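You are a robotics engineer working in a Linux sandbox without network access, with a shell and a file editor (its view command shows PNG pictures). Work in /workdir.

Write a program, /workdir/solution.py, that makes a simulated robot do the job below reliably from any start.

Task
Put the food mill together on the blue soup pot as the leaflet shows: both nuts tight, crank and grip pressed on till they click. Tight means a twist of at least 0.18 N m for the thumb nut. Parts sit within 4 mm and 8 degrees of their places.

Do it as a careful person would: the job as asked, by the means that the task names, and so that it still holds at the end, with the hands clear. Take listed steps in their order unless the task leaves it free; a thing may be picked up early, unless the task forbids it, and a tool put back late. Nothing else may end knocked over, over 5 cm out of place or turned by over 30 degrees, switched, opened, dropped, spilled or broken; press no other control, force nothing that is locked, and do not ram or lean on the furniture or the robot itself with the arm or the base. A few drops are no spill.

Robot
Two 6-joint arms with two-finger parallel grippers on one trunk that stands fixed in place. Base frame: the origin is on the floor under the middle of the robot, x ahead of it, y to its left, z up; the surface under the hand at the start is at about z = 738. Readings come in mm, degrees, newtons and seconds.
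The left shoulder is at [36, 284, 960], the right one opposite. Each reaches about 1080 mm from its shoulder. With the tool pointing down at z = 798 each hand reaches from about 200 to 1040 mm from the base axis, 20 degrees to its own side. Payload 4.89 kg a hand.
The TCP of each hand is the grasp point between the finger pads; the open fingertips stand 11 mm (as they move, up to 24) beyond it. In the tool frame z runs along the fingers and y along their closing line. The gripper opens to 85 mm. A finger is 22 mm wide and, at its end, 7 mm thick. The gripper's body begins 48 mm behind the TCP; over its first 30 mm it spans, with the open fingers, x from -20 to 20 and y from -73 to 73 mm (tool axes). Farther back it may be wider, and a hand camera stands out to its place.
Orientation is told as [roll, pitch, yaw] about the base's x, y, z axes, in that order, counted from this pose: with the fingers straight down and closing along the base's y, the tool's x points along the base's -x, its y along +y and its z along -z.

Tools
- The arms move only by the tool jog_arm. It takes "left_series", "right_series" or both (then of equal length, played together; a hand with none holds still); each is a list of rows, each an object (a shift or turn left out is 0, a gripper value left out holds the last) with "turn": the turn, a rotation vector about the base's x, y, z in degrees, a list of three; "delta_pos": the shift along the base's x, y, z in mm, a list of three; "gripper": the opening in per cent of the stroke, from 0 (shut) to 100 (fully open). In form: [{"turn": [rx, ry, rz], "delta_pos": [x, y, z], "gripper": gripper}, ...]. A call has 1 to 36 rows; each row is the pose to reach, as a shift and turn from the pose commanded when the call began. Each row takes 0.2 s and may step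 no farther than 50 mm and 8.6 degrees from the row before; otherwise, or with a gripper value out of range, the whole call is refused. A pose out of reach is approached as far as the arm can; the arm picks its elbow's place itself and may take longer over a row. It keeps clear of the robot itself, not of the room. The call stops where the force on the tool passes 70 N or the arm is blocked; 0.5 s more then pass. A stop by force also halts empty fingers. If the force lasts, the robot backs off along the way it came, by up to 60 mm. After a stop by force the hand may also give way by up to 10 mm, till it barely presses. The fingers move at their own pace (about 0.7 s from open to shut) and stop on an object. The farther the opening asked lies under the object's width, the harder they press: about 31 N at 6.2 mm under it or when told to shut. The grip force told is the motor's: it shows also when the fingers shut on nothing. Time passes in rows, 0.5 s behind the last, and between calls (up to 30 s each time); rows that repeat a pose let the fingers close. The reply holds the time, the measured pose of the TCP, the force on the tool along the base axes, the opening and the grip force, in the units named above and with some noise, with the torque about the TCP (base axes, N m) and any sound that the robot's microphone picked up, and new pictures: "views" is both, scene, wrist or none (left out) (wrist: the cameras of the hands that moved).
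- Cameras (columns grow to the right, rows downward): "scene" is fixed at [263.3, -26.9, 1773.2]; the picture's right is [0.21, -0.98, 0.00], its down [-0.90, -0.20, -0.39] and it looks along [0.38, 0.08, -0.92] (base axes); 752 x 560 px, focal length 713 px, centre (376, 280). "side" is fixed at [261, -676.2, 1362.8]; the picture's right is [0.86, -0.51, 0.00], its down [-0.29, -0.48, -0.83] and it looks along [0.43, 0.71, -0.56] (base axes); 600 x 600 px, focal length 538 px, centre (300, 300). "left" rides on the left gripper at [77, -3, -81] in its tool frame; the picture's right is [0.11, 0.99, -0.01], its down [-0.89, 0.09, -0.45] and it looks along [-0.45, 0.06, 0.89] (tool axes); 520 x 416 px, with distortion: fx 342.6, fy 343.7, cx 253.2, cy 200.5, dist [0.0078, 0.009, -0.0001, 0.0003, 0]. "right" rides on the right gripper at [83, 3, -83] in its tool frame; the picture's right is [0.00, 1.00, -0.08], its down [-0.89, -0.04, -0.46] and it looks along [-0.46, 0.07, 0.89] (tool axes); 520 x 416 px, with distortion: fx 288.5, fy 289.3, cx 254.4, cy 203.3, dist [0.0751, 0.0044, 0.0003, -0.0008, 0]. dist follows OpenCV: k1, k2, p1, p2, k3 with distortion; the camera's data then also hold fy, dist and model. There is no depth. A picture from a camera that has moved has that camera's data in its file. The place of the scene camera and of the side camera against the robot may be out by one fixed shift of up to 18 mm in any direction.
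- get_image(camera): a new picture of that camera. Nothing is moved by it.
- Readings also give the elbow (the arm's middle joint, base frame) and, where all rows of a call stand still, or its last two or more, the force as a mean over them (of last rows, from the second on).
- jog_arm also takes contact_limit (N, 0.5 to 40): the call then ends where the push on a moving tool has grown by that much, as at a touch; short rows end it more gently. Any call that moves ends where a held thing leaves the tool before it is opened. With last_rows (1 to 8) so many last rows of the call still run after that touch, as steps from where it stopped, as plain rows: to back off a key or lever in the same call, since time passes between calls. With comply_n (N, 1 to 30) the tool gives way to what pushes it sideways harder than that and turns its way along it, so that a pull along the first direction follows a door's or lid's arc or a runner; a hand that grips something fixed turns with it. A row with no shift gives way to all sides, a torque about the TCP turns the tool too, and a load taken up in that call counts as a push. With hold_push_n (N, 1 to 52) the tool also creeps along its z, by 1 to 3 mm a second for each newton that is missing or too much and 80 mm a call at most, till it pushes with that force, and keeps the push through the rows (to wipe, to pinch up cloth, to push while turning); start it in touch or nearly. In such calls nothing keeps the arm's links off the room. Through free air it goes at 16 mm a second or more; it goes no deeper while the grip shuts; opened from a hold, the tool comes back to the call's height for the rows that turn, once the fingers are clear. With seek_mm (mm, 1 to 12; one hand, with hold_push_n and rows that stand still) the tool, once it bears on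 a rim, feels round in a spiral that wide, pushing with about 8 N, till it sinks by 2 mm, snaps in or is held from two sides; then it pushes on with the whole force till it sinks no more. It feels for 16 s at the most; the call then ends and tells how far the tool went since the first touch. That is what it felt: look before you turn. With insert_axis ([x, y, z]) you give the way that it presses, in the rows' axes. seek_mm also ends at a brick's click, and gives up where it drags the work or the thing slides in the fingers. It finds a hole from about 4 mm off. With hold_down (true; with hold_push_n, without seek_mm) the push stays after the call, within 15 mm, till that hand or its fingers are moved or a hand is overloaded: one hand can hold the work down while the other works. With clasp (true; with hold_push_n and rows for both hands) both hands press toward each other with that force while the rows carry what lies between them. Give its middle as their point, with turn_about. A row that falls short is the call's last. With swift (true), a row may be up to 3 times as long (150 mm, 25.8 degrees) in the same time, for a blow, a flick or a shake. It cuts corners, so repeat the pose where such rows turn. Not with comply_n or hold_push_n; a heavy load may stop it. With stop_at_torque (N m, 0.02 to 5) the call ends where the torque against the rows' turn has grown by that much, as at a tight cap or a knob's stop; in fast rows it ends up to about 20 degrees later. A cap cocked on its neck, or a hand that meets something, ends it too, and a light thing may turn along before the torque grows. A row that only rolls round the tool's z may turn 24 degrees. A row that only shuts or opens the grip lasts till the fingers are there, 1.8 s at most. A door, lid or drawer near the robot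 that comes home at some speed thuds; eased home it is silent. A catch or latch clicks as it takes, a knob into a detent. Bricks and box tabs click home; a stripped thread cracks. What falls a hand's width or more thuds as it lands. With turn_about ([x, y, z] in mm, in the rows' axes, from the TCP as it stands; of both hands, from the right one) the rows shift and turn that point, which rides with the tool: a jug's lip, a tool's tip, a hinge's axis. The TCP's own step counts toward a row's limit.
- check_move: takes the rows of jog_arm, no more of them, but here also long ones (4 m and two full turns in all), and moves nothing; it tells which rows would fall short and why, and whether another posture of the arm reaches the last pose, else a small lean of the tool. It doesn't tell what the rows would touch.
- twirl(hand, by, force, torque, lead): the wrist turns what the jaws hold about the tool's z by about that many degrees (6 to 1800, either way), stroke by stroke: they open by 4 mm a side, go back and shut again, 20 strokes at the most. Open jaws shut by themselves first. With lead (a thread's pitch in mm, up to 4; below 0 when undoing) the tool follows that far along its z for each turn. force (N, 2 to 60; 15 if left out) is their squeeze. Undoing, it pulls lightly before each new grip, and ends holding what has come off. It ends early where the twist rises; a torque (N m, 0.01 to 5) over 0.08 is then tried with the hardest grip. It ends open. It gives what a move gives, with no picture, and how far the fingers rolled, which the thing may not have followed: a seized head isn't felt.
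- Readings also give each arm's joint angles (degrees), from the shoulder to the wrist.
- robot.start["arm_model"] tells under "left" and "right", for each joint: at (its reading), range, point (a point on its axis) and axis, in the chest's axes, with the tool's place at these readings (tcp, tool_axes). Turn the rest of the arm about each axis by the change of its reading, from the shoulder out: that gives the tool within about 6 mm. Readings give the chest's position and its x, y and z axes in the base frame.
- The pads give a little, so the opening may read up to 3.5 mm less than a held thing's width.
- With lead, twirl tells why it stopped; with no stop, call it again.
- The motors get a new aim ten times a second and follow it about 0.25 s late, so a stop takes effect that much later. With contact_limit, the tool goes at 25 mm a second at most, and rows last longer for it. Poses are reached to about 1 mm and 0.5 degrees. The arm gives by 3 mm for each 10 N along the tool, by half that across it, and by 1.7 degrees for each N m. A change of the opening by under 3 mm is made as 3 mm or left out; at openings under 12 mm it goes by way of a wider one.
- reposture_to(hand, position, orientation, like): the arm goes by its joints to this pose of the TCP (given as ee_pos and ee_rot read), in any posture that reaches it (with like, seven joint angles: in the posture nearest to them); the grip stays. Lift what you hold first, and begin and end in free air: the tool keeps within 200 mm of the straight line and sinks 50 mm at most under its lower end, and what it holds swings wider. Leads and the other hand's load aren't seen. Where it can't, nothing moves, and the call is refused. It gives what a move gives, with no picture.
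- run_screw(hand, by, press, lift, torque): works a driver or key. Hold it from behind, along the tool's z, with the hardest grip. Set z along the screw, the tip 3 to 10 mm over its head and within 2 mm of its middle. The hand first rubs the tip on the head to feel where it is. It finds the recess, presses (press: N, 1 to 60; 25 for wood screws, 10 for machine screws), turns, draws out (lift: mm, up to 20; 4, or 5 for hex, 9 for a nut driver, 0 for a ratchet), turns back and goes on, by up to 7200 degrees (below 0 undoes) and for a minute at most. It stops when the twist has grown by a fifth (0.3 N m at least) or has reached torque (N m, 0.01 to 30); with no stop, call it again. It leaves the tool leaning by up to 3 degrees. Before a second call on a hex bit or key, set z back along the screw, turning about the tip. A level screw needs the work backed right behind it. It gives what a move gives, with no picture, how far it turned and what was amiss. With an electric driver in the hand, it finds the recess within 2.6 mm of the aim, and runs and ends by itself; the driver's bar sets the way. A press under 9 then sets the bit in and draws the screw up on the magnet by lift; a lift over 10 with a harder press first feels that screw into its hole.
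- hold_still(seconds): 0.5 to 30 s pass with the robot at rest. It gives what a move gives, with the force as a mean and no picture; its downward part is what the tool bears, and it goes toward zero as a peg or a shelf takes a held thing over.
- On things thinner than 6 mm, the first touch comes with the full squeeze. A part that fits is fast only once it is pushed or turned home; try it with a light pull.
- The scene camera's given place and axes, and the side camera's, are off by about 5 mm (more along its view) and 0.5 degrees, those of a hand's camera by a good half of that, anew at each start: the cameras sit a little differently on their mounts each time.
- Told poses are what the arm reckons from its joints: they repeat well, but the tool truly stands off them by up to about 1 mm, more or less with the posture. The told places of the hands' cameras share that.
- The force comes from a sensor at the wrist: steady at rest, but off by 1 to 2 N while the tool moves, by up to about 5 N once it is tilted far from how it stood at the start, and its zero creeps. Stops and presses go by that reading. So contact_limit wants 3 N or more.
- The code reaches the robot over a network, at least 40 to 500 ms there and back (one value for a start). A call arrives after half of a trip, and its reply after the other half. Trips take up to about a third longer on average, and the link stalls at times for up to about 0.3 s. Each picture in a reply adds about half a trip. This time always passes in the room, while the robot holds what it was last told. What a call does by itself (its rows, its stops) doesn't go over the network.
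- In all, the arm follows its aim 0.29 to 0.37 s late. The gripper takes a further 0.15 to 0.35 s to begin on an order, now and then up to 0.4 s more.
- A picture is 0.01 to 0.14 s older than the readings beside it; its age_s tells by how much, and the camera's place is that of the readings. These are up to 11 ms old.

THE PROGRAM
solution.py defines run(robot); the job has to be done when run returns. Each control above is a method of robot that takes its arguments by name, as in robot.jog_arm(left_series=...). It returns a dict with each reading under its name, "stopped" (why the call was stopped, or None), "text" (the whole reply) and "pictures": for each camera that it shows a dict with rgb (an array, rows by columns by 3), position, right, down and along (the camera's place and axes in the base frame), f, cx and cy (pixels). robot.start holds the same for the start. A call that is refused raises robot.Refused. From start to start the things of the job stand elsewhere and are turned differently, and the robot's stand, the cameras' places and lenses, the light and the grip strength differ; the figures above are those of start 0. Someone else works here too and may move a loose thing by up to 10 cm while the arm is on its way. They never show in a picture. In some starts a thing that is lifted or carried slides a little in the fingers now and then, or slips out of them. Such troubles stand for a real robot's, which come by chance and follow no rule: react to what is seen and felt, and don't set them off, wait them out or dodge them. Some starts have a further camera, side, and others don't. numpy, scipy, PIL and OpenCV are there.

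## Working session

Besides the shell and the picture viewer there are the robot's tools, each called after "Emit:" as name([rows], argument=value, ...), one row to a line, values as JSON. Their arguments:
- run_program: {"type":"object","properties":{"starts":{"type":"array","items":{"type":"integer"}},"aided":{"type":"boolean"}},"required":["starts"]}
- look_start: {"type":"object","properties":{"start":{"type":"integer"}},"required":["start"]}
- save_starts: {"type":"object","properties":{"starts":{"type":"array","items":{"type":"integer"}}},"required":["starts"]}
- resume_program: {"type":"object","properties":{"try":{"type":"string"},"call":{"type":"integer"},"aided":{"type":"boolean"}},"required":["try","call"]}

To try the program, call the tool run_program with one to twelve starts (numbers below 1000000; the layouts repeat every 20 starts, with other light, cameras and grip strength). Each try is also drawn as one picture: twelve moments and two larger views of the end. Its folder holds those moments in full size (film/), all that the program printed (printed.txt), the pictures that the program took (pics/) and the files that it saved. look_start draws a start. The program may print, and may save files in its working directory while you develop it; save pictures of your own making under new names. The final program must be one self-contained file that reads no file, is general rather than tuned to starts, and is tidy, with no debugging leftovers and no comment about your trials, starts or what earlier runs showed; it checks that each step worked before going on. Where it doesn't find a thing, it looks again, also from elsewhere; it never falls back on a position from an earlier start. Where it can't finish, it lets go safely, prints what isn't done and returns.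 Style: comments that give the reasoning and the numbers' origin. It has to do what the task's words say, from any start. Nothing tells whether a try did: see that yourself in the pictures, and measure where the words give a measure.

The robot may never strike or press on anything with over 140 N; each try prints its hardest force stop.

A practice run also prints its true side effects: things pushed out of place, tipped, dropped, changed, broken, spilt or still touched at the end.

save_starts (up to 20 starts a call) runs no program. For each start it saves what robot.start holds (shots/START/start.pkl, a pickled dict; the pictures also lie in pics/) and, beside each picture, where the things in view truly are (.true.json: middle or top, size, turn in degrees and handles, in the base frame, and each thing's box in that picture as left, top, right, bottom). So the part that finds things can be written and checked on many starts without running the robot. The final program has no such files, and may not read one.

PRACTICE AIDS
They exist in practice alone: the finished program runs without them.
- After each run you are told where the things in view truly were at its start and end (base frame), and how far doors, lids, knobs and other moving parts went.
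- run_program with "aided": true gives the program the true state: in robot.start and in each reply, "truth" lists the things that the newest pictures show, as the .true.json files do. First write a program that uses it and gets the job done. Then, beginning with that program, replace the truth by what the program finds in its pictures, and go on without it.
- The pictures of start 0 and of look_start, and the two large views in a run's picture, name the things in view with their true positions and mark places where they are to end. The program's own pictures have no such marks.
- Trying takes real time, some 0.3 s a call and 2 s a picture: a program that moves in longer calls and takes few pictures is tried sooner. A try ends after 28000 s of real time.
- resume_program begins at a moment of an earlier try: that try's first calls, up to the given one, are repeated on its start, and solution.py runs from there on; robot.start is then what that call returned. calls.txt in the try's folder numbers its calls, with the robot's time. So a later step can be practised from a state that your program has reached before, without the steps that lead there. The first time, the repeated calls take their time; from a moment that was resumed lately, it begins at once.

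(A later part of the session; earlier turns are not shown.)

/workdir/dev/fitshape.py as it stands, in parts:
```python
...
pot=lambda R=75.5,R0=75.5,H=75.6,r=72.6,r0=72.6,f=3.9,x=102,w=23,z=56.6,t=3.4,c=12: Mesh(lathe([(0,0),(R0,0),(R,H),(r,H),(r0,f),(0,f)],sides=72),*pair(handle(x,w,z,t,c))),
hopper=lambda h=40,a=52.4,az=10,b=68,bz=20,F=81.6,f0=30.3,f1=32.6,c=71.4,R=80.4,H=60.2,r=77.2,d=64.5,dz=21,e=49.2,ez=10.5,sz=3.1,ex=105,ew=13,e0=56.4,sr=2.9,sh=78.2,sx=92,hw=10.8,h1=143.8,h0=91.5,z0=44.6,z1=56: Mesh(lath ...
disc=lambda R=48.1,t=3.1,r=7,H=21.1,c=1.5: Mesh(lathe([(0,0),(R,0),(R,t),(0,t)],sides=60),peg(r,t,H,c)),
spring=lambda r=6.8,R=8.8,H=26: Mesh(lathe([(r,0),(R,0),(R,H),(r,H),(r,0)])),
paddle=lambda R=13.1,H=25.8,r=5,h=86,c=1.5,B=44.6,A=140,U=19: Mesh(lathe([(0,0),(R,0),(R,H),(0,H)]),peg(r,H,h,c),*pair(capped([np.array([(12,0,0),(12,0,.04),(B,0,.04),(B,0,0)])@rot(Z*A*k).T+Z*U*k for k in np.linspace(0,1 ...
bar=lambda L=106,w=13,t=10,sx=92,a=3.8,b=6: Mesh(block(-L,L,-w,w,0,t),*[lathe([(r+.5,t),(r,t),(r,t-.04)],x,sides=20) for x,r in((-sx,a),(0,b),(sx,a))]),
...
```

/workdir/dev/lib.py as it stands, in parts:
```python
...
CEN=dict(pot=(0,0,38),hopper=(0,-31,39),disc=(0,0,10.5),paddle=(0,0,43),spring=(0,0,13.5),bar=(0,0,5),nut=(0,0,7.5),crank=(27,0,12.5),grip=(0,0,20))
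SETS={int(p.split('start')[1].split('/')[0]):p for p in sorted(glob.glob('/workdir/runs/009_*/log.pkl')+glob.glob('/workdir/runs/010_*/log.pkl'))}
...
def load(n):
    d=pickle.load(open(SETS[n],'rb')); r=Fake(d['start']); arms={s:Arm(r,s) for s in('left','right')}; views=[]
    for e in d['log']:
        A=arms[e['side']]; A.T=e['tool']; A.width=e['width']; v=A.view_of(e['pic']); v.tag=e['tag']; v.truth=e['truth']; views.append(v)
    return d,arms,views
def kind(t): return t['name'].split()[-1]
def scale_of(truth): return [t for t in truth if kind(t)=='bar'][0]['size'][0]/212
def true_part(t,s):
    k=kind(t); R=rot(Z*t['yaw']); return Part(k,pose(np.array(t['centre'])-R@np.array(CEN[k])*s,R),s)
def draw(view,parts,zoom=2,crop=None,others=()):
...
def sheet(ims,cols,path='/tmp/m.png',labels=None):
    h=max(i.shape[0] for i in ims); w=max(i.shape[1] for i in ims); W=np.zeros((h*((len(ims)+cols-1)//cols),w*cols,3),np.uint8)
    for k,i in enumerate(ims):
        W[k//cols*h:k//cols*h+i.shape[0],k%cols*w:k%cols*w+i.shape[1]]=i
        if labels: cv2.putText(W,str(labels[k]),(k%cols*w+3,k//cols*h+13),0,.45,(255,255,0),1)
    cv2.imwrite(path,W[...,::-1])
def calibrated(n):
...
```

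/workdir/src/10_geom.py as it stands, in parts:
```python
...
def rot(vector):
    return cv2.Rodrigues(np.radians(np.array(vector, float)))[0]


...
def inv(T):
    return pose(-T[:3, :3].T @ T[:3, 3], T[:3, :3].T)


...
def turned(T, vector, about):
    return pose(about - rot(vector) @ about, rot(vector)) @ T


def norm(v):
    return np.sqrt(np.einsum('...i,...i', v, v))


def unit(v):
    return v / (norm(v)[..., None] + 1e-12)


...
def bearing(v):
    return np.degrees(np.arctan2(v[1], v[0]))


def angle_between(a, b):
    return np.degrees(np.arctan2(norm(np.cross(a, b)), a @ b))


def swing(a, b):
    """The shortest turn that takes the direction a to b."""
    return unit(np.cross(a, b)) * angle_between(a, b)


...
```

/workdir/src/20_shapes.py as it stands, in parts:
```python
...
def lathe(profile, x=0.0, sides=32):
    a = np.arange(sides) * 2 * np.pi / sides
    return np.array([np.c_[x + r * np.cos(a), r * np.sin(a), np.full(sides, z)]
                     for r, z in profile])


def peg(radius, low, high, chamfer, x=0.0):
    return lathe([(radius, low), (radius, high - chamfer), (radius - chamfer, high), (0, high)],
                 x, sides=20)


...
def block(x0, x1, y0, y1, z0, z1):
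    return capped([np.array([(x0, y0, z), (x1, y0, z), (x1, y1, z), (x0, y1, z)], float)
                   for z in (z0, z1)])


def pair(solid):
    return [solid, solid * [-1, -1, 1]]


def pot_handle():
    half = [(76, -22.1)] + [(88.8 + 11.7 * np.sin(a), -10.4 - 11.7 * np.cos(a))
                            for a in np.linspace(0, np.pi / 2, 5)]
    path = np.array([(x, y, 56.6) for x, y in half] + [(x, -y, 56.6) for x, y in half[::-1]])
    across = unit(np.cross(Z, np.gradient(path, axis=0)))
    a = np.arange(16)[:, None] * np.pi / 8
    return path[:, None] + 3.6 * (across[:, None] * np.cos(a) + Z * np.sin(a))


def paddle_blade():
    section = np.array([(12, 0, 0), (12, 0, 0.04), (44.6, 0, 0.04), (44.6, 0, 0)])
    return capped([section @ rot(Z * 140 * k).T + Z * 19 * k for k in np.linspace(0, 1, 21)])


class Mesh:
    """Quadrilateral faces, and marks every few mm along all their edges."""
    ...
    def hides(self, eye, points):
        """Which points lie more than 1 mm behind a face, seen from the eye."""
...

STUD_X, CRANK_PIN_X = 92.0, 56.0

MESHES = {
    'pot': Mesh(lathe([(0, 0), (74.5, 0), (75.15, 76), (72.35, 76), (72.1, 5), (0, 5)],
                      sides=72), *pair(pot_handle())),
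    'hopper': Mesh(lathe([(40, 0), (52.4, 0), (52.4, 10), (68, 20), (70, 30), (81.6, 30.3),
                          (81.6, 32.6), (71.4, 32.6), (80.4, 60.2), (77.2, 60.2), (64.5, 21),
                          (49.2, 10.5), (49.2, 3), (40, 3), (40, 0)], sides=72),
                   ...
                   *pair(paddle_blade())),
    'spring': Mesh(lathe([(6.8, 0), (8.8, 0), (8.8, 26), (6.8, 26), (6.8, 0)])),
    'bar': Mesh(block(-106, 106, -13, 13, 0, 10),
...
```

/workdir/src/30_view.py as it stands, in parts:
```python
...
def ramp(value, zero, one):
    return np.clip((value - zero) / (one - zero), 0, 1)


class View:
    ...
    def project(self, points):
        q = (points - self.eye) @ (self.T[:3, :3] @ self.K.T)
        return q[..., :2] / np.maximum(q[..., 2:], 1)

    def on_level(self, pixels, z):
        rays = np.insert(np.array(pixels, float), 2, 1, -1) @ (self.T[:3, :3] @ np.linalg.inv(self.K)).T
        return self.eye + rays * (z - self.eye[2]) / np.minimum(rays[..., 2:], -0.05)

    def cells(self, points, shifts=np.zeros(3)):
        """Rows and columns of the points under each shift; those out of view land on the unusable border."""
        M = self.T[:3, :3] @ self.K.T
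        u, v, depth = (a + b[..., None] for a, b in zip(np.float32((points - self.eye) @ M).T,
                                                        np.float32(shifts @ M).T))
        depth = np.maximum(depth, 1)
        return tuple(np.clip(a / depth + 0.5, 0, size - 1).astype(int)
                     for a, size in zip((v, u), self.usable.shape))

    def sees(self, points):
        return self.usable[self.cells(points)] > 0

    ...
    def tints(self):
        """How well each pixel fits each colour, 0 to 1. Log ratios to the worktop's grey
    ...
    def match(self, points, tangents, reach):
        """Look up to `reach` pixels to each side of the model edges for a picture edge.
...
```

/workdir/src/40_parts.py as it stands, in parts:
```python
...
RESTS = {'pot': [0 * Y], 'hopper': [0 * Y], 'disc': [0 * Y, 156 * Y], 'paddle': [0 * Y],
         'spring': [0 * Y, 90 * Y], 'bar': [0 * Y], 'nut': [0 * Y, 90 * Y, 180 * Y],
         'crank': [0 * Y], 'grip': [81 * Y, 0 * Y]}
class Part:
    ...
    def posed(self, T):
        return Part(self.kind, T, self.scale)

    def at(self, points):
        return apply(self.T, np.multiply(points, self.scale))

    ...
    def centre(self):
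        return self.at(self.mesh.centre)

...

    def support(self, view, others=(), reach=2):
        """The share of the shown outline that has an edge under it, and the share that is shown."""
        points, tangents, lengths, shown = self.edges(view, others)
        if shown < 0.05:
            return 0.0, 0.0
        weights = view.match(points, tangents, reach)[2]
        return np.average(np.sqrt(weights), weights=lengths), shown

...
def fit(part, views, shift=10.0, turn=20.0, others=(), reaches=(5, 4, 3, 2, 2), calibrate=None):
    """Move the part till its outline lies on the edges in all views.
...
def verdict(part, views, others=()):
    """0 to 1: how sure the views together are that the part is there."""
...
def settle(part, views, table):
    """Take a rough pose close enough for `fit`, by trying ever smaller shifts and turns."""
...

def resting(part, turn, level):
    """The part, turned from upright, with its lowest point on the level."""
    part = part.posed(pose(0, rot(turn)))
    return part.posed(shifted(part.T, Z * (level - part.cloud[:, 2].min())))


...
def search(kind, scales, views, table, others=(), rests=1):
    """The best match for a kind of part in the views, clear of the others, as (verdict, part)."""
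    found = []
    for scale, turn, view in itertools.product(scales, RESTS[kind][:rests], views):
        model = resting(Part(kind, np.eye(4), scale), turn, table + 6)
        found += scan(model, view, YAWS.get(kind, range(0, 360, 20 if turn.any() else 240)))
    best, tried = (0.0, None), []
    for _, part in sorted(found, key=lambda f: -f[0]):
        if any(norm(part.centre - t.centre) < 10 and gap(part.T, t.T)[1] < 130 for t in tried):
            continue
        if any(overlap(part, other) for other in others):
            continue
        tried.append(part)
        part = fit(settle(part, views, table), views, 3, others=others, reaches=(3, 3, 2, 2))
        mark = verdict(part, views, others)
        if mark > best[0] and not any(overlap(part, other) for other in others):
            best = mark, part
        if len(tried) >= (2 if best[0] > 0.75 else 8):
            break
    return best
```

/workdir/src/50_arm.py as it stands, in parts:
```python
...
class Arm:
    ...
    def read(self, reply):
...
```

View /tmp/m.png

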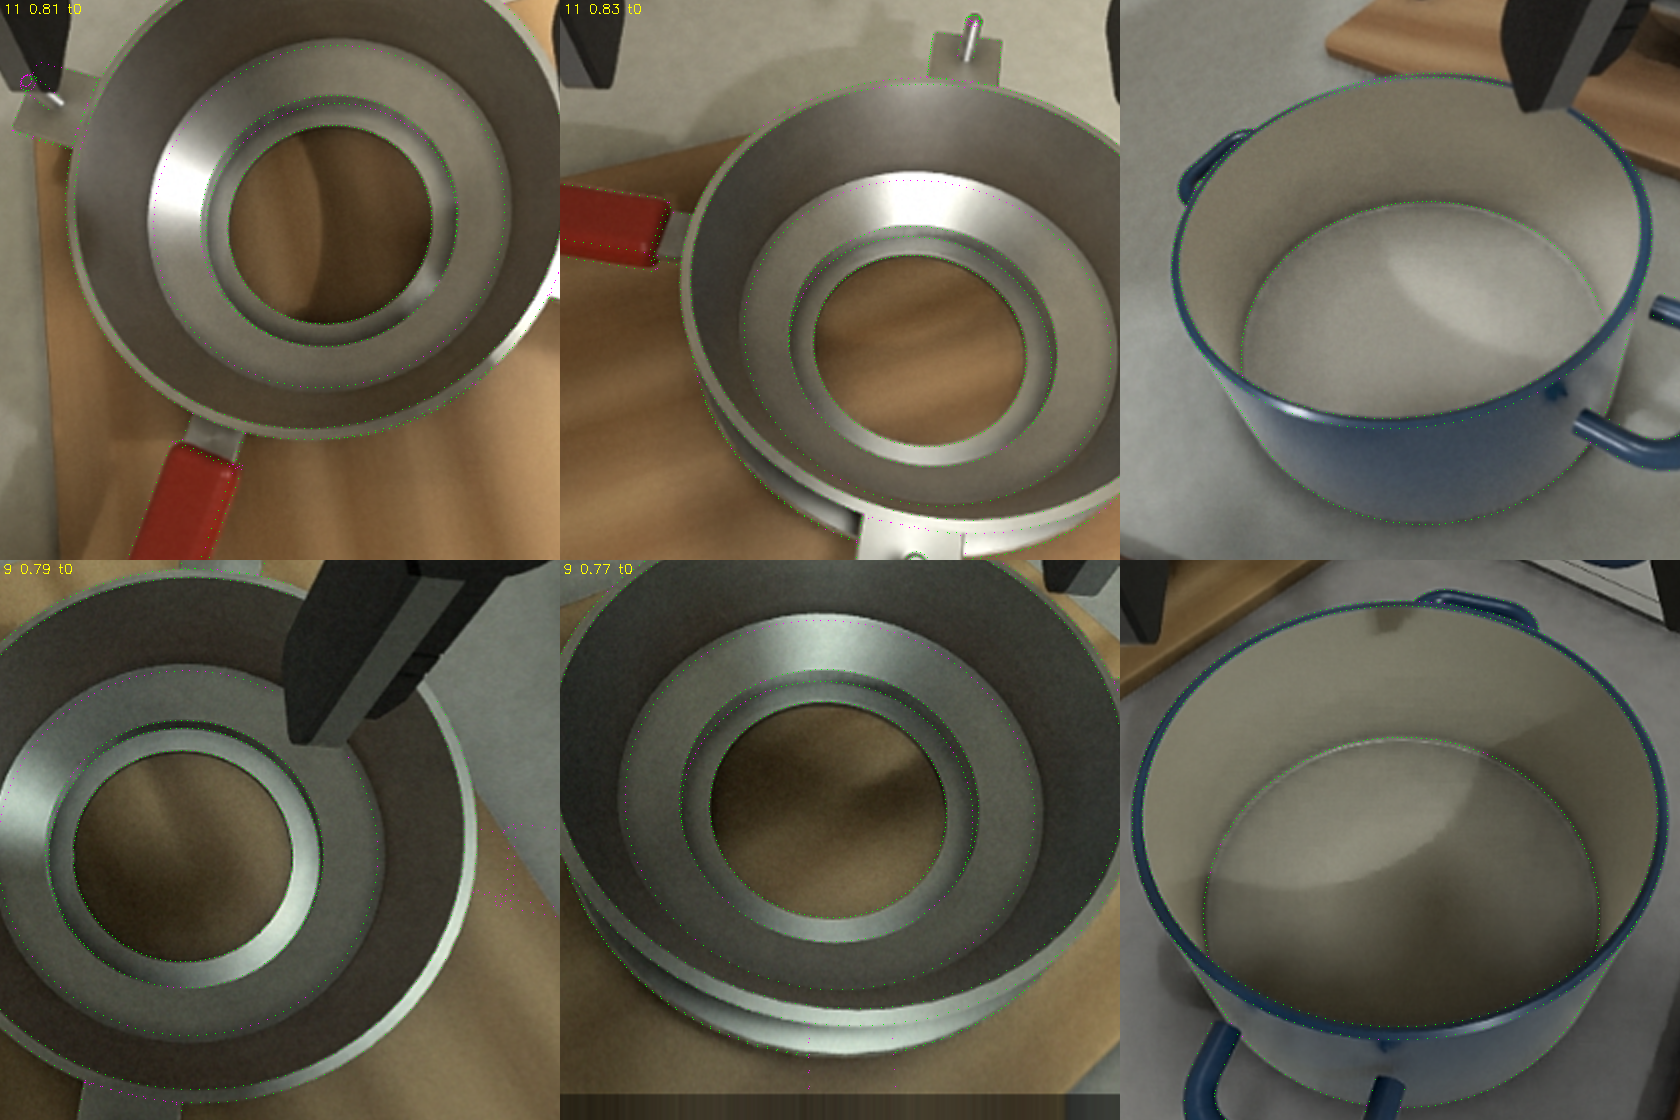

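```bash
cd /workdir && python3 - <<'E'
s=open('/workdir/src/20_shapes.py').read()
s=s.replace("[(76, -22.1)] + [(88.8 + 11.7 * np.sin(a), -10.4 - 11.7 * np.cos(a))","[(79, -22.2)] + [(89.4 + 11.6 * np.sin(a), -10.6 - 11.6 * np.cos(a))").replace("+ 3.6 * (across","+ 3.3 * (across")
s=s.replace("(74.5, 0), (75.15, 76), (72.35, 76), (72.1, 5), (0, 5)","(75, 0), (75.1, 76), (72.3, 76), (72.5, 4.6), (0, 4.6)")
s=s.replace("(64.5, 21)","(66, 22.5)").replace("(6.8, 0), (8.8, 0), (8.8, 26), (6.8, 26), (6.8, 0)","(6.8, 0), (8.7, 0), (8.7, 26.8), (6.8, 26.8), (6.8, 0)")
open('/workdir/src/20_shapes.py','w').write(s)
s=open('/workdir/dev/fitshape.py').read()
s=s.replace("d=64.5,dz=21","d=66,dz=22.5").replace("226.4","226.09").replace("R=13.1,H=25.8","R=13.9,H=25.8").replace("U=19","U=18").replace("z0=44.6,z1=56","z0=46,z1=55").replace("e0=56.4","e0=57")
open('/workdir/dev/fitshape.py','w').write(s)
E
cat > /tmp/a.py <<'E'
exec(open('/workdir/dev/lib.py').read())
E=[]
for n in SETS:
    d,arms,views=load(n); s=scale_of(d['truth']); t=[t for t in d['truth'] if kind(t)=='pot'][0]
    for A in arms.values():
        vs=[v for v in views if v.arm is A and v.tag=='calib']
        p=fit(true_part(t,s),vs,10,(.1,.1,10),calibrate=A,reaches=(8,6,4,3,2,2)); E.append(np.r_[p.T[:3,3]-np.r_[t['centre'][:2],t['foot_top_z'][0]],100*(p.scale/s-1),A.mount_error[:3,3]])
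print(np.mean(E,0),np.std(E,0))
E
python3 /tmp/a.py; python3 dev/fitshape.py rest
```

```text
[ 0.12  0.29  0.01  0.04  0.48  0.37 -1.15] [0.59 0.41 0.58 0.58 1.68 1.72 3.89]
skip 8 spring 0.8078790292105686 6.616879290112122 0
skip 13 grip 0.9337554684635861 70.67782121655675 75
skip 14 spring 0.7669336140006692 6.587569621880398 0
skip 16 bar 0.8955178175175087 13.776257338471787 4
skip 16 grip 0.9239097041344406 74.97596119882901 83
skip 18 crank 0.7914936768070815 5.983225078149926 0
skip 19 grip 0.9049648858018652 63.09653989042919 83
skip 3 nut 0.8725687210624281 4.049724762861547 0
skip 3 nut 0.03668695002981839 29.921476960424545 0
skip 6 nut 0.49068255908532465 4.325012130660804 0
skip 7 bar 0.8990987073255946 4.381961384632582 0
skip 7 grip 0.8375339802862828 76.64048631586793 83
skip 9 grip 0.8219639083922005 67.84140609771565 83Traceback (most recent call last):
  File "/workdir/dev/fitshape.py", line 57, in <module>
    for k in C: joint(k,C[k])
                ~~~~~^^^^^^^^
  File "/workdir/dev/fitshape.py", line 20, in joint
    M=MESHES[k]=SH[k](*th); D=np.array([(SH[k](*(th+1e-6*e)).marks-M.marks)/1e-6 for e in np.eye(len(th))]); H=np.eye(len(th))*2; g=2*(th0-th)
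                                         ~~~~~~~~~~~~~~~~~~~~~~~~~^~~~~~~~
ValueError: operands could not be broadcast together with shapes (8372,3) (8368,3) 
```

```bash
cd /workdir && sed -i 's/z0=46,z1=55/z0=46.05,z1=55/' dev/fitshape.py && python3 dev/fitshape.py rest | grep -v skip; cat > /tmp/a.py <<'E'
exec(open('/workdir/dev/lib.py').read())
ims=[];L=[]
for n,k in ((16,'bar'),(19,'grip'),(9,'grip'),(18,'crank'),(7,'bar'),(14,'spring')):
    d,arms,views,pot=calibrated(n); got=[Part(*a) for a in pickle.load(open('/tmp/found%d.pkl'%n,'rb'))]
    for p in got:
        if p.kind!=k: continue
        p.scale=pot.scale
        vs=[v for v in views if v.tag==p.kind and norm(v.project(p.centre)-v.K[:2,2])<40]
        p=fit(settle(p,vs,pot.T[2,3]),vs,3)
        for v in vs:
            z=int(max(1,round(130/(p.radius*v.K[0,0]/norm(v.eye-p.centre))))); ims.append(draw(v,[p],z,280)); L.append('%d %.2f t%.0f %s'%(n,p.support(v)[0],p.tilt,[(t['tilt'],t['yaw']) for t in v.truth if kind(t)==k]))
sheet(ims,6,labels=L)
E
python3 /tmp/a.py
```

```text
hopper 15 h=40.09(+0.1) a=52.40(+0.0) az=10.00(+0.0) b=68.00(+0.0) bz=20.00(+0.0) F=81.51(-0.1) f0=30.86(+0.6) f1=31.00(-1.6) c=69.28(-2.1) R=80.54(+0.1) H=60.28(+0.1) r=77.35(+0.2) d=66.18(+0.2) dz=23.45(+0.9) e=49.27(+0.1) ez=10.57(+0.1) sz=2.90(-0.2) ex=105.28(+0.3) ew=12.94(-0.1) e0=57.19(+0.2) sr=2.71(-0.2) sh=78.66(+0.5) sx=92.39(+0.4) hw=11.13(+0.3) h1=144.75(+1.0) h0=91.65(+0.1) z0=46.18(+0.1) z1=54.78(-0.2)
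bar 13 L=106.20(+0.2) w=12.99(-0.0) t=9.74(-0.3) sx=92.24(+0.2) a=3.76(-0.0) b=5.88(-0.1)
disc 14 R=48.04(-0.1) t=2.55(-0.5) r=7.10(+0.1) H=20.47(-0.6) c=1.52(+0.0)
paddle 14 R=14.06(+0.2) H=25.17(-0.6) r=4.95(-0.0) h=86.35(+0.3) c=1.45(-0.1) B=44.70(+0.1) A=139.63(-0.4) U=17.52(-0.5)
grip 10 a=10.80(-0.2) az=17.69(-0.6) b=13.76(-0.1) bz=24.45(-0.6) c=13.75(-0.3) u=0.10(+0.1)
nut 27 r=3.13(+0.0) R=13.11(-0.0) c=4.11(+0.1)
crank 14 R=12.05(-0.0) a=17.41(+0.4) b=10.08(+0.1) H=19.77(+0.8) L=65.77(-0.1) w=7.72(-0.3) z0=1.74(+0.4) z1=8.91(+1.2) r=4.02(-0.1) h=25.69(+0.7) x=56.04(+0.0)
spring 10 r=6.81(+0.0) R=8.71(-0.1) H=27.18(+1.2)
```

View /tmp/m.png

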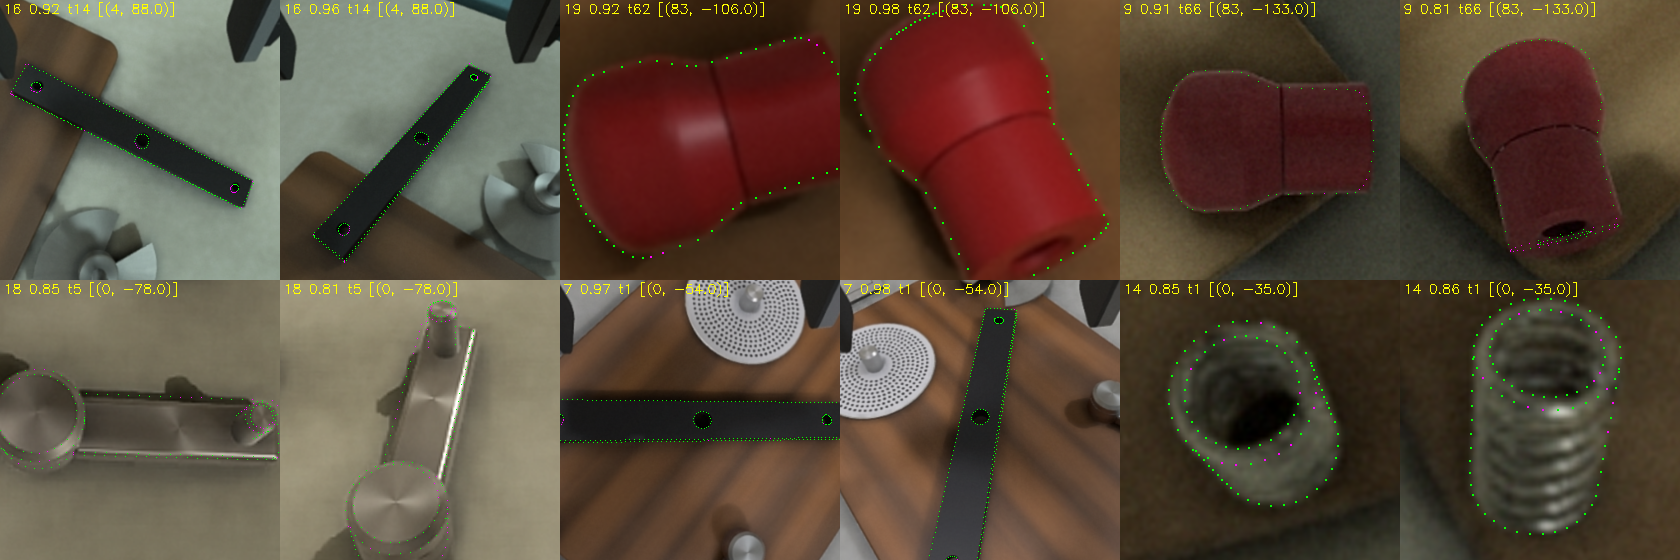

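```bash
cd /workdir && python3 - <<'E'
s=open('/workdir/src/20_shapes.py').read()
a=s.index("STUD_X, CRANK")
s=s[:a]+'''STUD_X, CRANK_PIN_X = 92.2, 56.0

MESHES = {
    'pot': Mesh(lathe([(0, 0), (75, 0), (75.1, 76), (72.3, 76), (72.5, 4.6), (0, 4.6)], sides=72),
                *pair(pot_handle())),
    'hopper': Mesh(lathe([(40, 0), (52.4, 0), (52.4, 9), (69.3, 22), (69.3, 30.6), (81.4, 30.6),
                          (81.4, 31.4), (71, 31.4), (80.4, 60.2), (77.25, 60.2), (66.1, 23.5),
                          (49.2, 10.5), (49.2, 3), (40, 3), (40, 0)], sides=72),
                   *pair(block(80, 105.1, -13, 13, 57, 60.1)),
                   *pair(peg(2.8, 60.1, 78.4, 1, STUD_X)),
                   block(-11, 11, -144.5, -91.5, 46, 55),
                   block(-8.9, 8.9, -91.5, -77, 48.5, 52)),
    'disc': Mesh(lathe([(0, 0), (48, 0), (48, 2.7), (0, 2.7)], sides=60), peg(7, 2.7, 20.6, 1.5)),
    'paddle': Mesh(lathe([(0, 0), (14, 0), (14, 25.3), (0, 25.3)]), peg(5, 25.3, 86.2, 1.5),
                   *pair(paddle_blade())),
    'spring': Mesh(lathe([(6.8, 0), (8.7, 0), (8.7, 27), (6.8, 27), (6.8, 0)])),
    'bar': Mesh(block(-106.1, 106.1, -13, 13, 0, 10),
                *[lathe([(r + 0.5, 10), (r, 10), (r, 9.96)], x, sides=20)
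                  for x, r in ((-STUD_X, 3.8), (0, 5.9), (STUD_X, 3.8))]),
    'nut': Mesh(lathe([(3.1, 0), (8, 0), (8, 4), (13.1, 4), (13.1, 15), (3.1, 15), (3.1, 0)])),
    'crank': Mesh(lathe([(0, 0), (12, 0), (12, 17.3), (10, 19.6), (0, 19.6)]),
                  block(8, 65.8, -7.8, 7.8, 1.7, 8.8), peg(4, 8.8, 25.5, 1, CRANK_PIN_X)),
    'grip': Mesh(lathe([(4.4, 10), (4.4, 1.5), (5.5, 0), (10.8, 0), (10.8, 17.9), (10.6, 18),
                        (10.9, 18.1), (13.8, 24.5), (13.8, 33.5), (13.3, 35.3), (11.4, 37.1),
                        (8.2, 38.9), (4, 40), (0, 40.2)])),
}
'''
s=s.replace("Z * 19 * k","Z * 17.5 * k")
open('/workdir/src/20_shapes.py','w').write(s)
s=open('/workdir/src/40_parts.py').read()
s=s.replace('''        weights = view.match(points, tangents, reach)[2]
        return np.average(np.sqrt(weights), weights=lengths), shown''','''        _, offsets, weights = view.match(points, tangents, 2)
        return np.average(np.sqrt(weights) * (1 - offsets ** 2 / 8), weights=lengths), shown''').replace("def support(self, view, others=(), reach=2)","def support(self, view, others=())")
s=s.replace('''def resting(part''','''def measure(part, views, others=()):
    """Fit a loose part both as lying flat and as leaning, as it may on a board's edge.

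    Outlines tell a small lean poorly, so flat wins unless a lean fits clearly better.
    """
    lean = swing(Z, part.T[:3, 2])
    rest = min((norm(turn) for turn in RESTS[part.kind]), key=lambda tilt: abs(tilt - part.tilt))
    flat, half = (part.posed(turned(part.T, k * unit(lean) * (rest - part.tilt), part.centre)) for k in (1, 0.5))
    flat = fit(flat, views, 5, (0.2, 0.2, 10), others)
    fits = [flat] + [fit(p, views, 5, 10, others, reaches=(3, 3, 2, 2)) for p in (flat, half, part)]
    marks = [verdict(p, views, others) for p in fits]
    best = np.argmax(np.add(marks, [0.02, 0, 0, 0]))
    return marks[best], fits[best]


def resting(part''')
s=s.replace('''        part = fit(settle(part, views, table), views, 3, others=others, reaches=(3, 3, 2, 2))
        mark = verdict(part, views, others)
''','''        mark, part = measure(settle(part, views, table), views, others)
''').replace("best[0] > 0.75","best[0] > 0.7")
open('/workdir/src/40_parts.py','w').write(s)
E
cat > dev/t_close.py <<'E'
import os; os.environ['OMP_NUM_THREADS']=os.environ['OPENBLAS_NUM_THREADS']='1'
exec(open('/workdir/dev/lib.py').read())
cv2.setNumThreads(1)
def one(n):
    d,arms,views,pot=calibrated(n); R=[]
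    for a in pickle.load(open('/tmp/found%d.pkl'%n,'rb'))[1:]:
        p=Part(a[0],a[1],pot.scale); vs=[v for v in views if v.tag==p.kind and norm(v.project(p.centre)-v.K[:2,2])<40]
        if len(vs)<2: continue
        m,p=measure(settle(p,vs,pot.T[2,3]),vs); t=min((t for t in vs[0].truth+d['truth'] if kind(t)==p.kind),key=lambda t:norm(p.centre-t['centre']))
        R.append((n,p.kind,m,*(p.at(CEN[p.kind])-t['centre']),p.tilt-t['tilt'],t['tilt']))
    return R
import multiprocessing as mp
with mp.Pool(2) as P: R=sum(P.map(one,sorted(SETS)),[])
for k in MESHES:
    a=np.array([r[2:7] for r in R if r[1]==k and r[2]>.55])
    if len(a): print(k,len(a),'mean',a.mean(0),'sd',a.std(0),'min mark %.2f'%a[:,0].min())
for r in R:
    if r[2]<.6 or norm(np.array(r[3:6]))>2.5 or abs(r[6])>3: print(r[:2],np.array(r[2:]))
E
time python3 dev/t_close.py
cat > src/60_room.py <<'E'


# --------------------------------------------------------------------------
# The room: what the arms must keep clear of
# --------------------------------------------------------------------------

BOARD = 11.0  # the chopping boards are 10 to 11 thick


def find_wall(views, table):
    """The wall on the left, as a point and a normal: a dark gap runs between it and the worktop."""
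    best = (-1.0, None, None)
    for yaw in np.arange(-12, 12.1, 0.5):
        axes = rot(Z * yaw)
        grid = np.mgrid[-350:350:20, 430:800:2, :1].T[0] @ axes.T + [650, 0, table]
        depth, count = 0, 0
        for view in views:
            here, *sides = (view.cells(grid + side * axes[:, 1]) for side in (0, -14, 14))
            plain = np.prod([view.usable[c] * (view.tints['grey'][c] > 0.1) for c in sides], axis=0)
            beside = np.min([view.rgb[c][..., 1] for c in sides], axis=0)
            depth += (plain * ramp(beside / (view.rgb[here][..., 1] + 1.0), 1.05, 1.4)).sum(1)
            count += plain.sum(1)
        scores = depth / (count + 15)
        if scores.max() > best[0]:
            best = scores.max(), grid[scores.argmax()].mean(0), -axes[:, 1]
    return best


def print_in_space(views):
    """Points of print and other fine pattern, each found in two views and placed where their rays cross."""
    sift = cv2.SIFT_create()
    seen = [(v, *sift.detectAndCompute(v.rgb[..., 1].copy(), v.usable)) for v in views]
    seen = sorted((s for s in seen if len(s[1]) > 1), key=lambda s: -len(s[1]))[:10]
    points = []
    for (a, spots_a, looks_a), (b, spots_b, looks_b) in itertools.combinations(seen, 2):
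        for m, rival in cv2.BFMatcher().knnMatch(looks_a, looks_b, k=2):
            if m.distance < 0.8 * rival.distance:
                u, v = unit(a.rays(spots_a[m.queryIdx].pt)), unit(b.rays(spots_b[m.trainIdx].pt))
                s, t = np.linalg.lstsq(np.c_[u, -v], b.eye - a.eye, rcond=None)[0]
                if angle_between(u, v) > 8 and s > 100 and norm(a.eye + s * u - b.eye - t * v) < 2.5:
                    points.append(a.eye + s * u)
    return np.reshape(points, (-1, 3))


def find_leaflet(views, table, beyond):
    """The leaflet that leans behind the pot, as a grid of points by height and width; None if not found."""
    points = print_in_space(views)
    points = points[(points[:, 2] > table + 15) & (points[:, 0] > beyond)]
    if len(points) < 12:
        return None
    best = np.zeros(len(points), bool)
    for a, b, c in np.random.default_rng(0).choice(points, (500, 3)):
        normal = unit(np.cross(b - a, c - a))
        on = abs((points - a) @ normal) < 4
        if abs(normal[0]) > 0.6 and on.sum() > best.sum():
            best = on
    if best.sum() < 12:
        return None
    middle = points[best].mean(0)
    normal = np.linalg.svd(points[best] - middle, full_matrices=False)[2][2]
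    across = unit(np.cross(Z, normal))
    up = np.cross(normal, across)
    low, high = np.percentile((points[best] - middle) @ across, [0.5, 99.5])
    unseen = max(430 - (high - low), 15)  # it is up to 430 wide and 270 high
    heights, widths = np.arange(0, 271, 10), np.arange(low - unseen, high + unseen, 10)
    return middle + ((table + heights - middle[2]) / up[2])[:, None, None] * up + widths[:, None] * across


def board_points(views, centre, table, parts, half=90):
    """Points on the tops of the boards around a place, wherever most views that show it show wood."""
    points = np.mgrid[-half:half:3, -half:half:3, :1].reshape(3, -1).T + [*centre[:2], table + BOARD]
    votes = np.zeros(len(points))
    for view in views:
        shown = view.sees(points)
        for part in parts:
            shown[shown] = ~part.hides(view.eye, points[shown])
        votes += shown * (0.4 - view.tints['grey'][view.cells(points)])
    return points[votes > 0]
E
python3 - <<'E'
s=open('/workdir/src/30_view.py').read()
s=s.replace('''    def on_level(self, pixels, z):
        rays = np.insert(np.array(pixels, float), 2, 1, -1) @ (self.T[:3, :3] @ np.linalg.inv(self.K)).T
''','''    def rays(self, pixels):
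        return np.insert(np.array(pixels, float), 2, 1, -1) @ (self.T[:3, :3] @ np.linalg.inv(self.K)).T

    def on_level(self, pixels, z):
        rays = self.rays(pixels)
''')
s=s.replace('''        u, v, depth = (a + b[..., None] for a, b in zip(np.float32((points - self.eye) @ M).T,
                                                        np.float32(shifts @ M).T))
''','''        points, shifts = np.float32((points - self.eye) @ M), np.float32(shifts @ M)
        u, v, depth = (points[..., k] + shifts[..., k, None] for k in range(3))
''')
open('/workdir/src/30_view.py','w').write(s)
E
cat > dev/t_room.py <<'E'
import os; os.environ['OMP_NUM_THREADS']=os.environ['OPENBLAS_NUM_THREADS']='1'
exec(open('/workdir/dev/lib.py').read())
cv2.setNumThreads(1)
def one(n):
    d,arms,views,pot=calibrated(n); z=pot.T[2,3]; vs=[v for v in views if v.tag in('survey','calib')]; t0=time.time()
    m,p,nm=find_wall([v for v in vs if v.arm.side=='left' and v.tag=='survey'],z); t1=time.time()
    g=find_leaflet(vs,z,pot.T[0,3]+60); t=[t for t in d['truth'] if kind(t)=='leaflet'][0]; t2=time.time()
    got=[Part(*a) for a in pickle.load(open('/tmp/found%d.pkl'%n,'rb'))]
    B=np.concatenate([board_points([v for v in vs if v.tag=='survey'],np.array([720,y]),z,got,330) for y in(-330,330)])
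    im=np.zeros((240,480,3),np.uint8); px=lambda P:(np.clip((1120-P[:,0])/3,0,239).astype(int),np.clip((780-P[:,1])/3,0,479).astype(int))
    im[px(B)]=(160,100,40); im[px(p+np.arange(-400,400)[:,None]*np.cross(Z,nm))]=255
    for q in got: im[px(q.cloud)]=(0,200,0)
    if g is not None: im[px(g.reshape(-1,3))]=(200,200,255)
    return im,'%d wall %.2f y%.0f yaw %.1f (leaflet yaw %.0f) | %s w%d/%d | %.1f %.1f %.1f'%(n,m,p[1],bearing(nm)+90,t['yaw']+90,None if g is None else (g.mean((0,1))-t['centre']).round(),0 if g is None else g.shape[1]*10,t['size'][0],t1-t0,t2-t1,time.time()-t2)
import multiprocessing as mp
with mp.Pool(2) as P: R=P.map(one,sorted(SETS))
for r in R: print(r[1])
sheet([r[0] for r in R],4,labels=sorted(SETS))
E
python3 dev/t_room.py
```

```text
hopper 15 mean [ 0.78  0.15 -0.25  0.05  0.21] sd [0.03 1.07 0.89 0.76 0.11] min mark 0.73
disc 14 mean [ 0.84  0.57 -0.16  0.08  0.07] sd [0.03 0.43 0.36 0.53 0.04] min mark 0.75
paddle 14 mean [ 0.79 -0.08  0.04  0.37  0.04] sd [0.04 0.54 0.45 0.6  0.13] min mark 0.73
spring 12 mean [ 0.8   0.14 -0.1   0.12  0.21] sd [0.04 0.64 0.41 0.47 0.33] min mark 0.72
bar 15 mean [ 0.88 -0.11 -0.03  0.28  0.79] sd [0.03 0.53 0.46 0.74 2.39] min mark 0.81
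nut 28 mean [ 0.86 -0.01 -0.04  0.14  0.44] sd [0.02 0.35 0.47 0.53 0.92] min mark 0.81
crank 15 mean [ 0.78 -0.06  0.16  0.15  0.1 ] sd [0.04 0.33 0.37 0.54 0.2 ] min mark 0.67
grip 15 mean [ 0.75 -0.49 -0.18  0.76 -1.56] sd [0.06 0.62 0.6  1.06 1.96] min mark 0.60
(3, 'nut') [ 0.82 -0.74 -0.1   0.36  3.53  0.  ]
(3, 'nut') [ 0.01 -4.58 -2.89 -6.5   0.    0.  ]
(6, 'nut') [ 0.46  1.11 -0.09 -0.45  0.03  0.  ]
(7, 'grip') [ 0.68 -1.41 -0.15  3.1  -3.35 83.  ]
(8, 'grip') [ 0.73 -0.57 -0.82  2.47 -3.85 81.  ]
(14, 'grip') [ 0.6  -0.03 -0.48 -0.08  4.83 81.  ]
(16, 'bar') [ 0.83 -1.13 -0.19  1.46  9.72  4.  ]
0 wall 0.68 y654 yaw -5.0 (leaflet yaw -4) | [-11.  19.  13.] w530/390 | 0.3 1.2 0.2
1 wall 0.63 y613 yaw 2.5 (leaflet yaw 2) | [-19.  16.   7.] w530/405 | 0.3 1.0 0.2
2 wall 0.09 y441 yaw 5.5 (leaflet yaw 1) | [-15.  11.  11.] w520/393 | 0.3 2.0 0.2
3 wall 0.67 y621 yaw -4.0 (leaflet yaw -5) | [-20.  23.   2.] w520/419 | 0.2 1.1 0.3
5 wall 0.59 y730 yaw 0.0 (leaflet yaw 2) | [-14.   0.  11.] w500/394 | 0.2 1.0 0.2
6 wall 0.51 y670 yaw 5.5 (leaflet yaw 6) | [-18.   7.  12.] w510/392 | 0.2 0.8 0.2
7 wall 0.69 y603 yaw -6.5 (leaflet yaw -6) | [-13.  30.   7.] w530/404 | 0.2 1.2 0.2
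8 wall 0.74 y535 yaw -5.0 (leaflet yaw -4) | [-15.  22.   9.] w520/401 | 0.2 1.0 0.2
9 wall 0.46 y618 yaw -7.5 (leaflet yaw -7) | [-17.  13.   6.] w510/404 | 0.3 1.2 0.2
11 wall 0.46 y692 yaw -2.5 (leaflet yaw -4) | [-19.  10.   5.] w500/411 | 0.2 1.1 0.2
13 wall 0.70 y548 yaw -1.5 (leaflet yaw -4) | [-13.  25.   5.] w520/409 | 0.2 0.9 0.2
14 wall 0.55 y700 yaw 3.5 (leaflet yaw 5) | [-18.  13.   7.] w520/406 | 0.2 1.0 0.3
16 wall 0.69 y609 yaw -5.0 (leaflet yaw -4) | [-15.  23.  11.] w540/390 | 0.3 1.1 0.2
18 wall 0.70 y532 yaw -3.5 (leaflet yaw -3) | [-20.  13.   6.] w500/409 | 0.3 1.7 0.3
19 wall 0.73 y624 yaw 3.5 (leaflet yaw 4) | [-22.  19.   3.] w520/419 | 0.3 1.0 0.2
real	0m31.990s
user	0m59.240s
sys	0m1.741s
```

View /tmp/m.png

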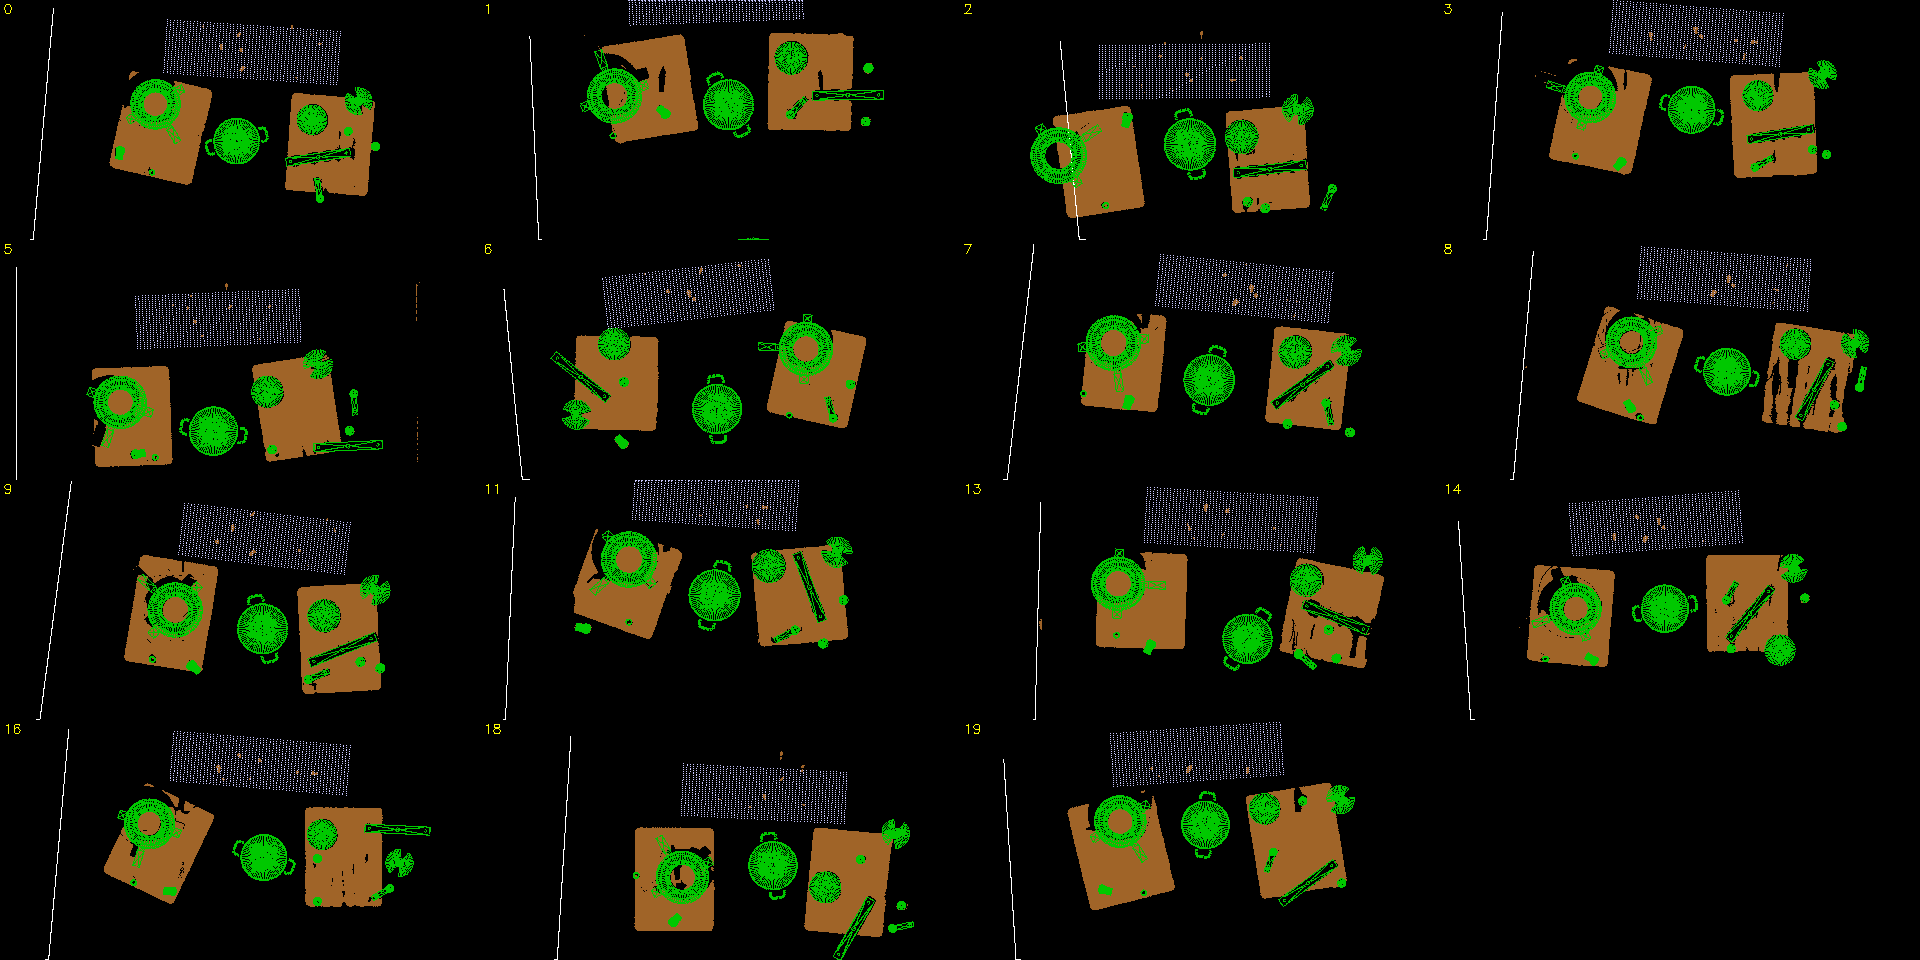

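```bash
cd /workdir && sed -i 's/best = np.argmax(np.add(marks, \[0.02, 0, 0, 0\]))/best = np.argmax(marks) if max(marks) > marks[0] + 0.02 else 0/' src/40_parts.py; python3 dev/t_plan.py 5 6 7 8 9 11 13 14 16 18 19
```

```text
 5 hop L4 l18 0s|dis L6 l0 1s|pad R5 l0 0s|spr L7 l0 1s|bar R6 l0 0s|nut R3 l0 0s|nut L4 l0 0s|cra R4 l0 0s|gri L22 l30 1s|
 6 hop R7 l18 0s|dis L4 l0 1s|pad L5 l10 0s|spr R9 l0 2s|bar L1 l0 0s|nut L1 l0 0s|nut R3 l0 0s|cra R5 l0 0s|gri L23 l30 1s|
 7 hop L4 l18 0s|dis R5 l0 1s|pad R2 l0 0s|spr L7 l0 1s|bar R4 l0 0s|nut R3 l0 0s|nut R2 l0 0s|cra R3 l0 0s|gri L24 l40 1s|
 8 hop L6 l18 0s|dis R4 l0 1s|pad R0 l0 0s|spr L10 l0 2s|bar R5 l0 0s|nut R1 l0 0s|nut R2 l0 0s|cra R2 l0 0s|gri L26 l30 1s|
 9 hop L4 l18 0s|dis R5 l0 1s|pad R2 l0 0s|spr L8 l0 1s|bar R3 l0 0s|nut R1 l0 0s|nut R2 l0 0s|cra R3 l0 0s|gri L24 l30 1s|
11 hop L3 l18 0s|dis R6 l0 1s|pad R4 l0 0s|spr L6 l0 1s|bar R4 l0 0s|nut R4 l0 0s|nut L24 l0 0s|cra R4 l0 0s|gri L24 l40 1s|
13 hop L6 l18 0s|dis R4 l0 1s|pad R2 l0 0s|spr L9 l0 1s|bar R8 l0 0s|nut R1 l0 0s|nut R2 l0 0s|cra R13 l20 2s|gri L20 l20 1s|
14 hop L4 l18 0s|dis R7 l0 1s|pad R5 l0 0s|spr L7 l0 1s|bar L5 l0 0s|nut R12 l0 0s|nut R3 l0 0s|cra L5 l0 0s|gri L24 l30 1s|
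16 hop L7 l18 0s|dis R6 l0 1s|pad R2 l0 0s|spr L9 l0 1s|bar R4 l0 0s|nut R1 l0 0s|nut R4 l0 0s|cra R4 l0 0s|gri L26 l30 2s|
18 hop L6 l18 0s|dis R4 l0 1s|pad R2 l0 0s|spr L9 l0 1s|bar R1 l0 0s|nut R0 l0 0s|nut R0 l0 0s|cra R2 l0 0s|gri R33 l50 2s|
19 hop L5 l18 0s|dis R6 l0 1s|pad R3 l0 0s|spr L8 l0 1s|bar R5 l0 0s|nut R3 l0 0s|nut NONE 0s|cra R3 l0 0s|gri NONE 2s|
```

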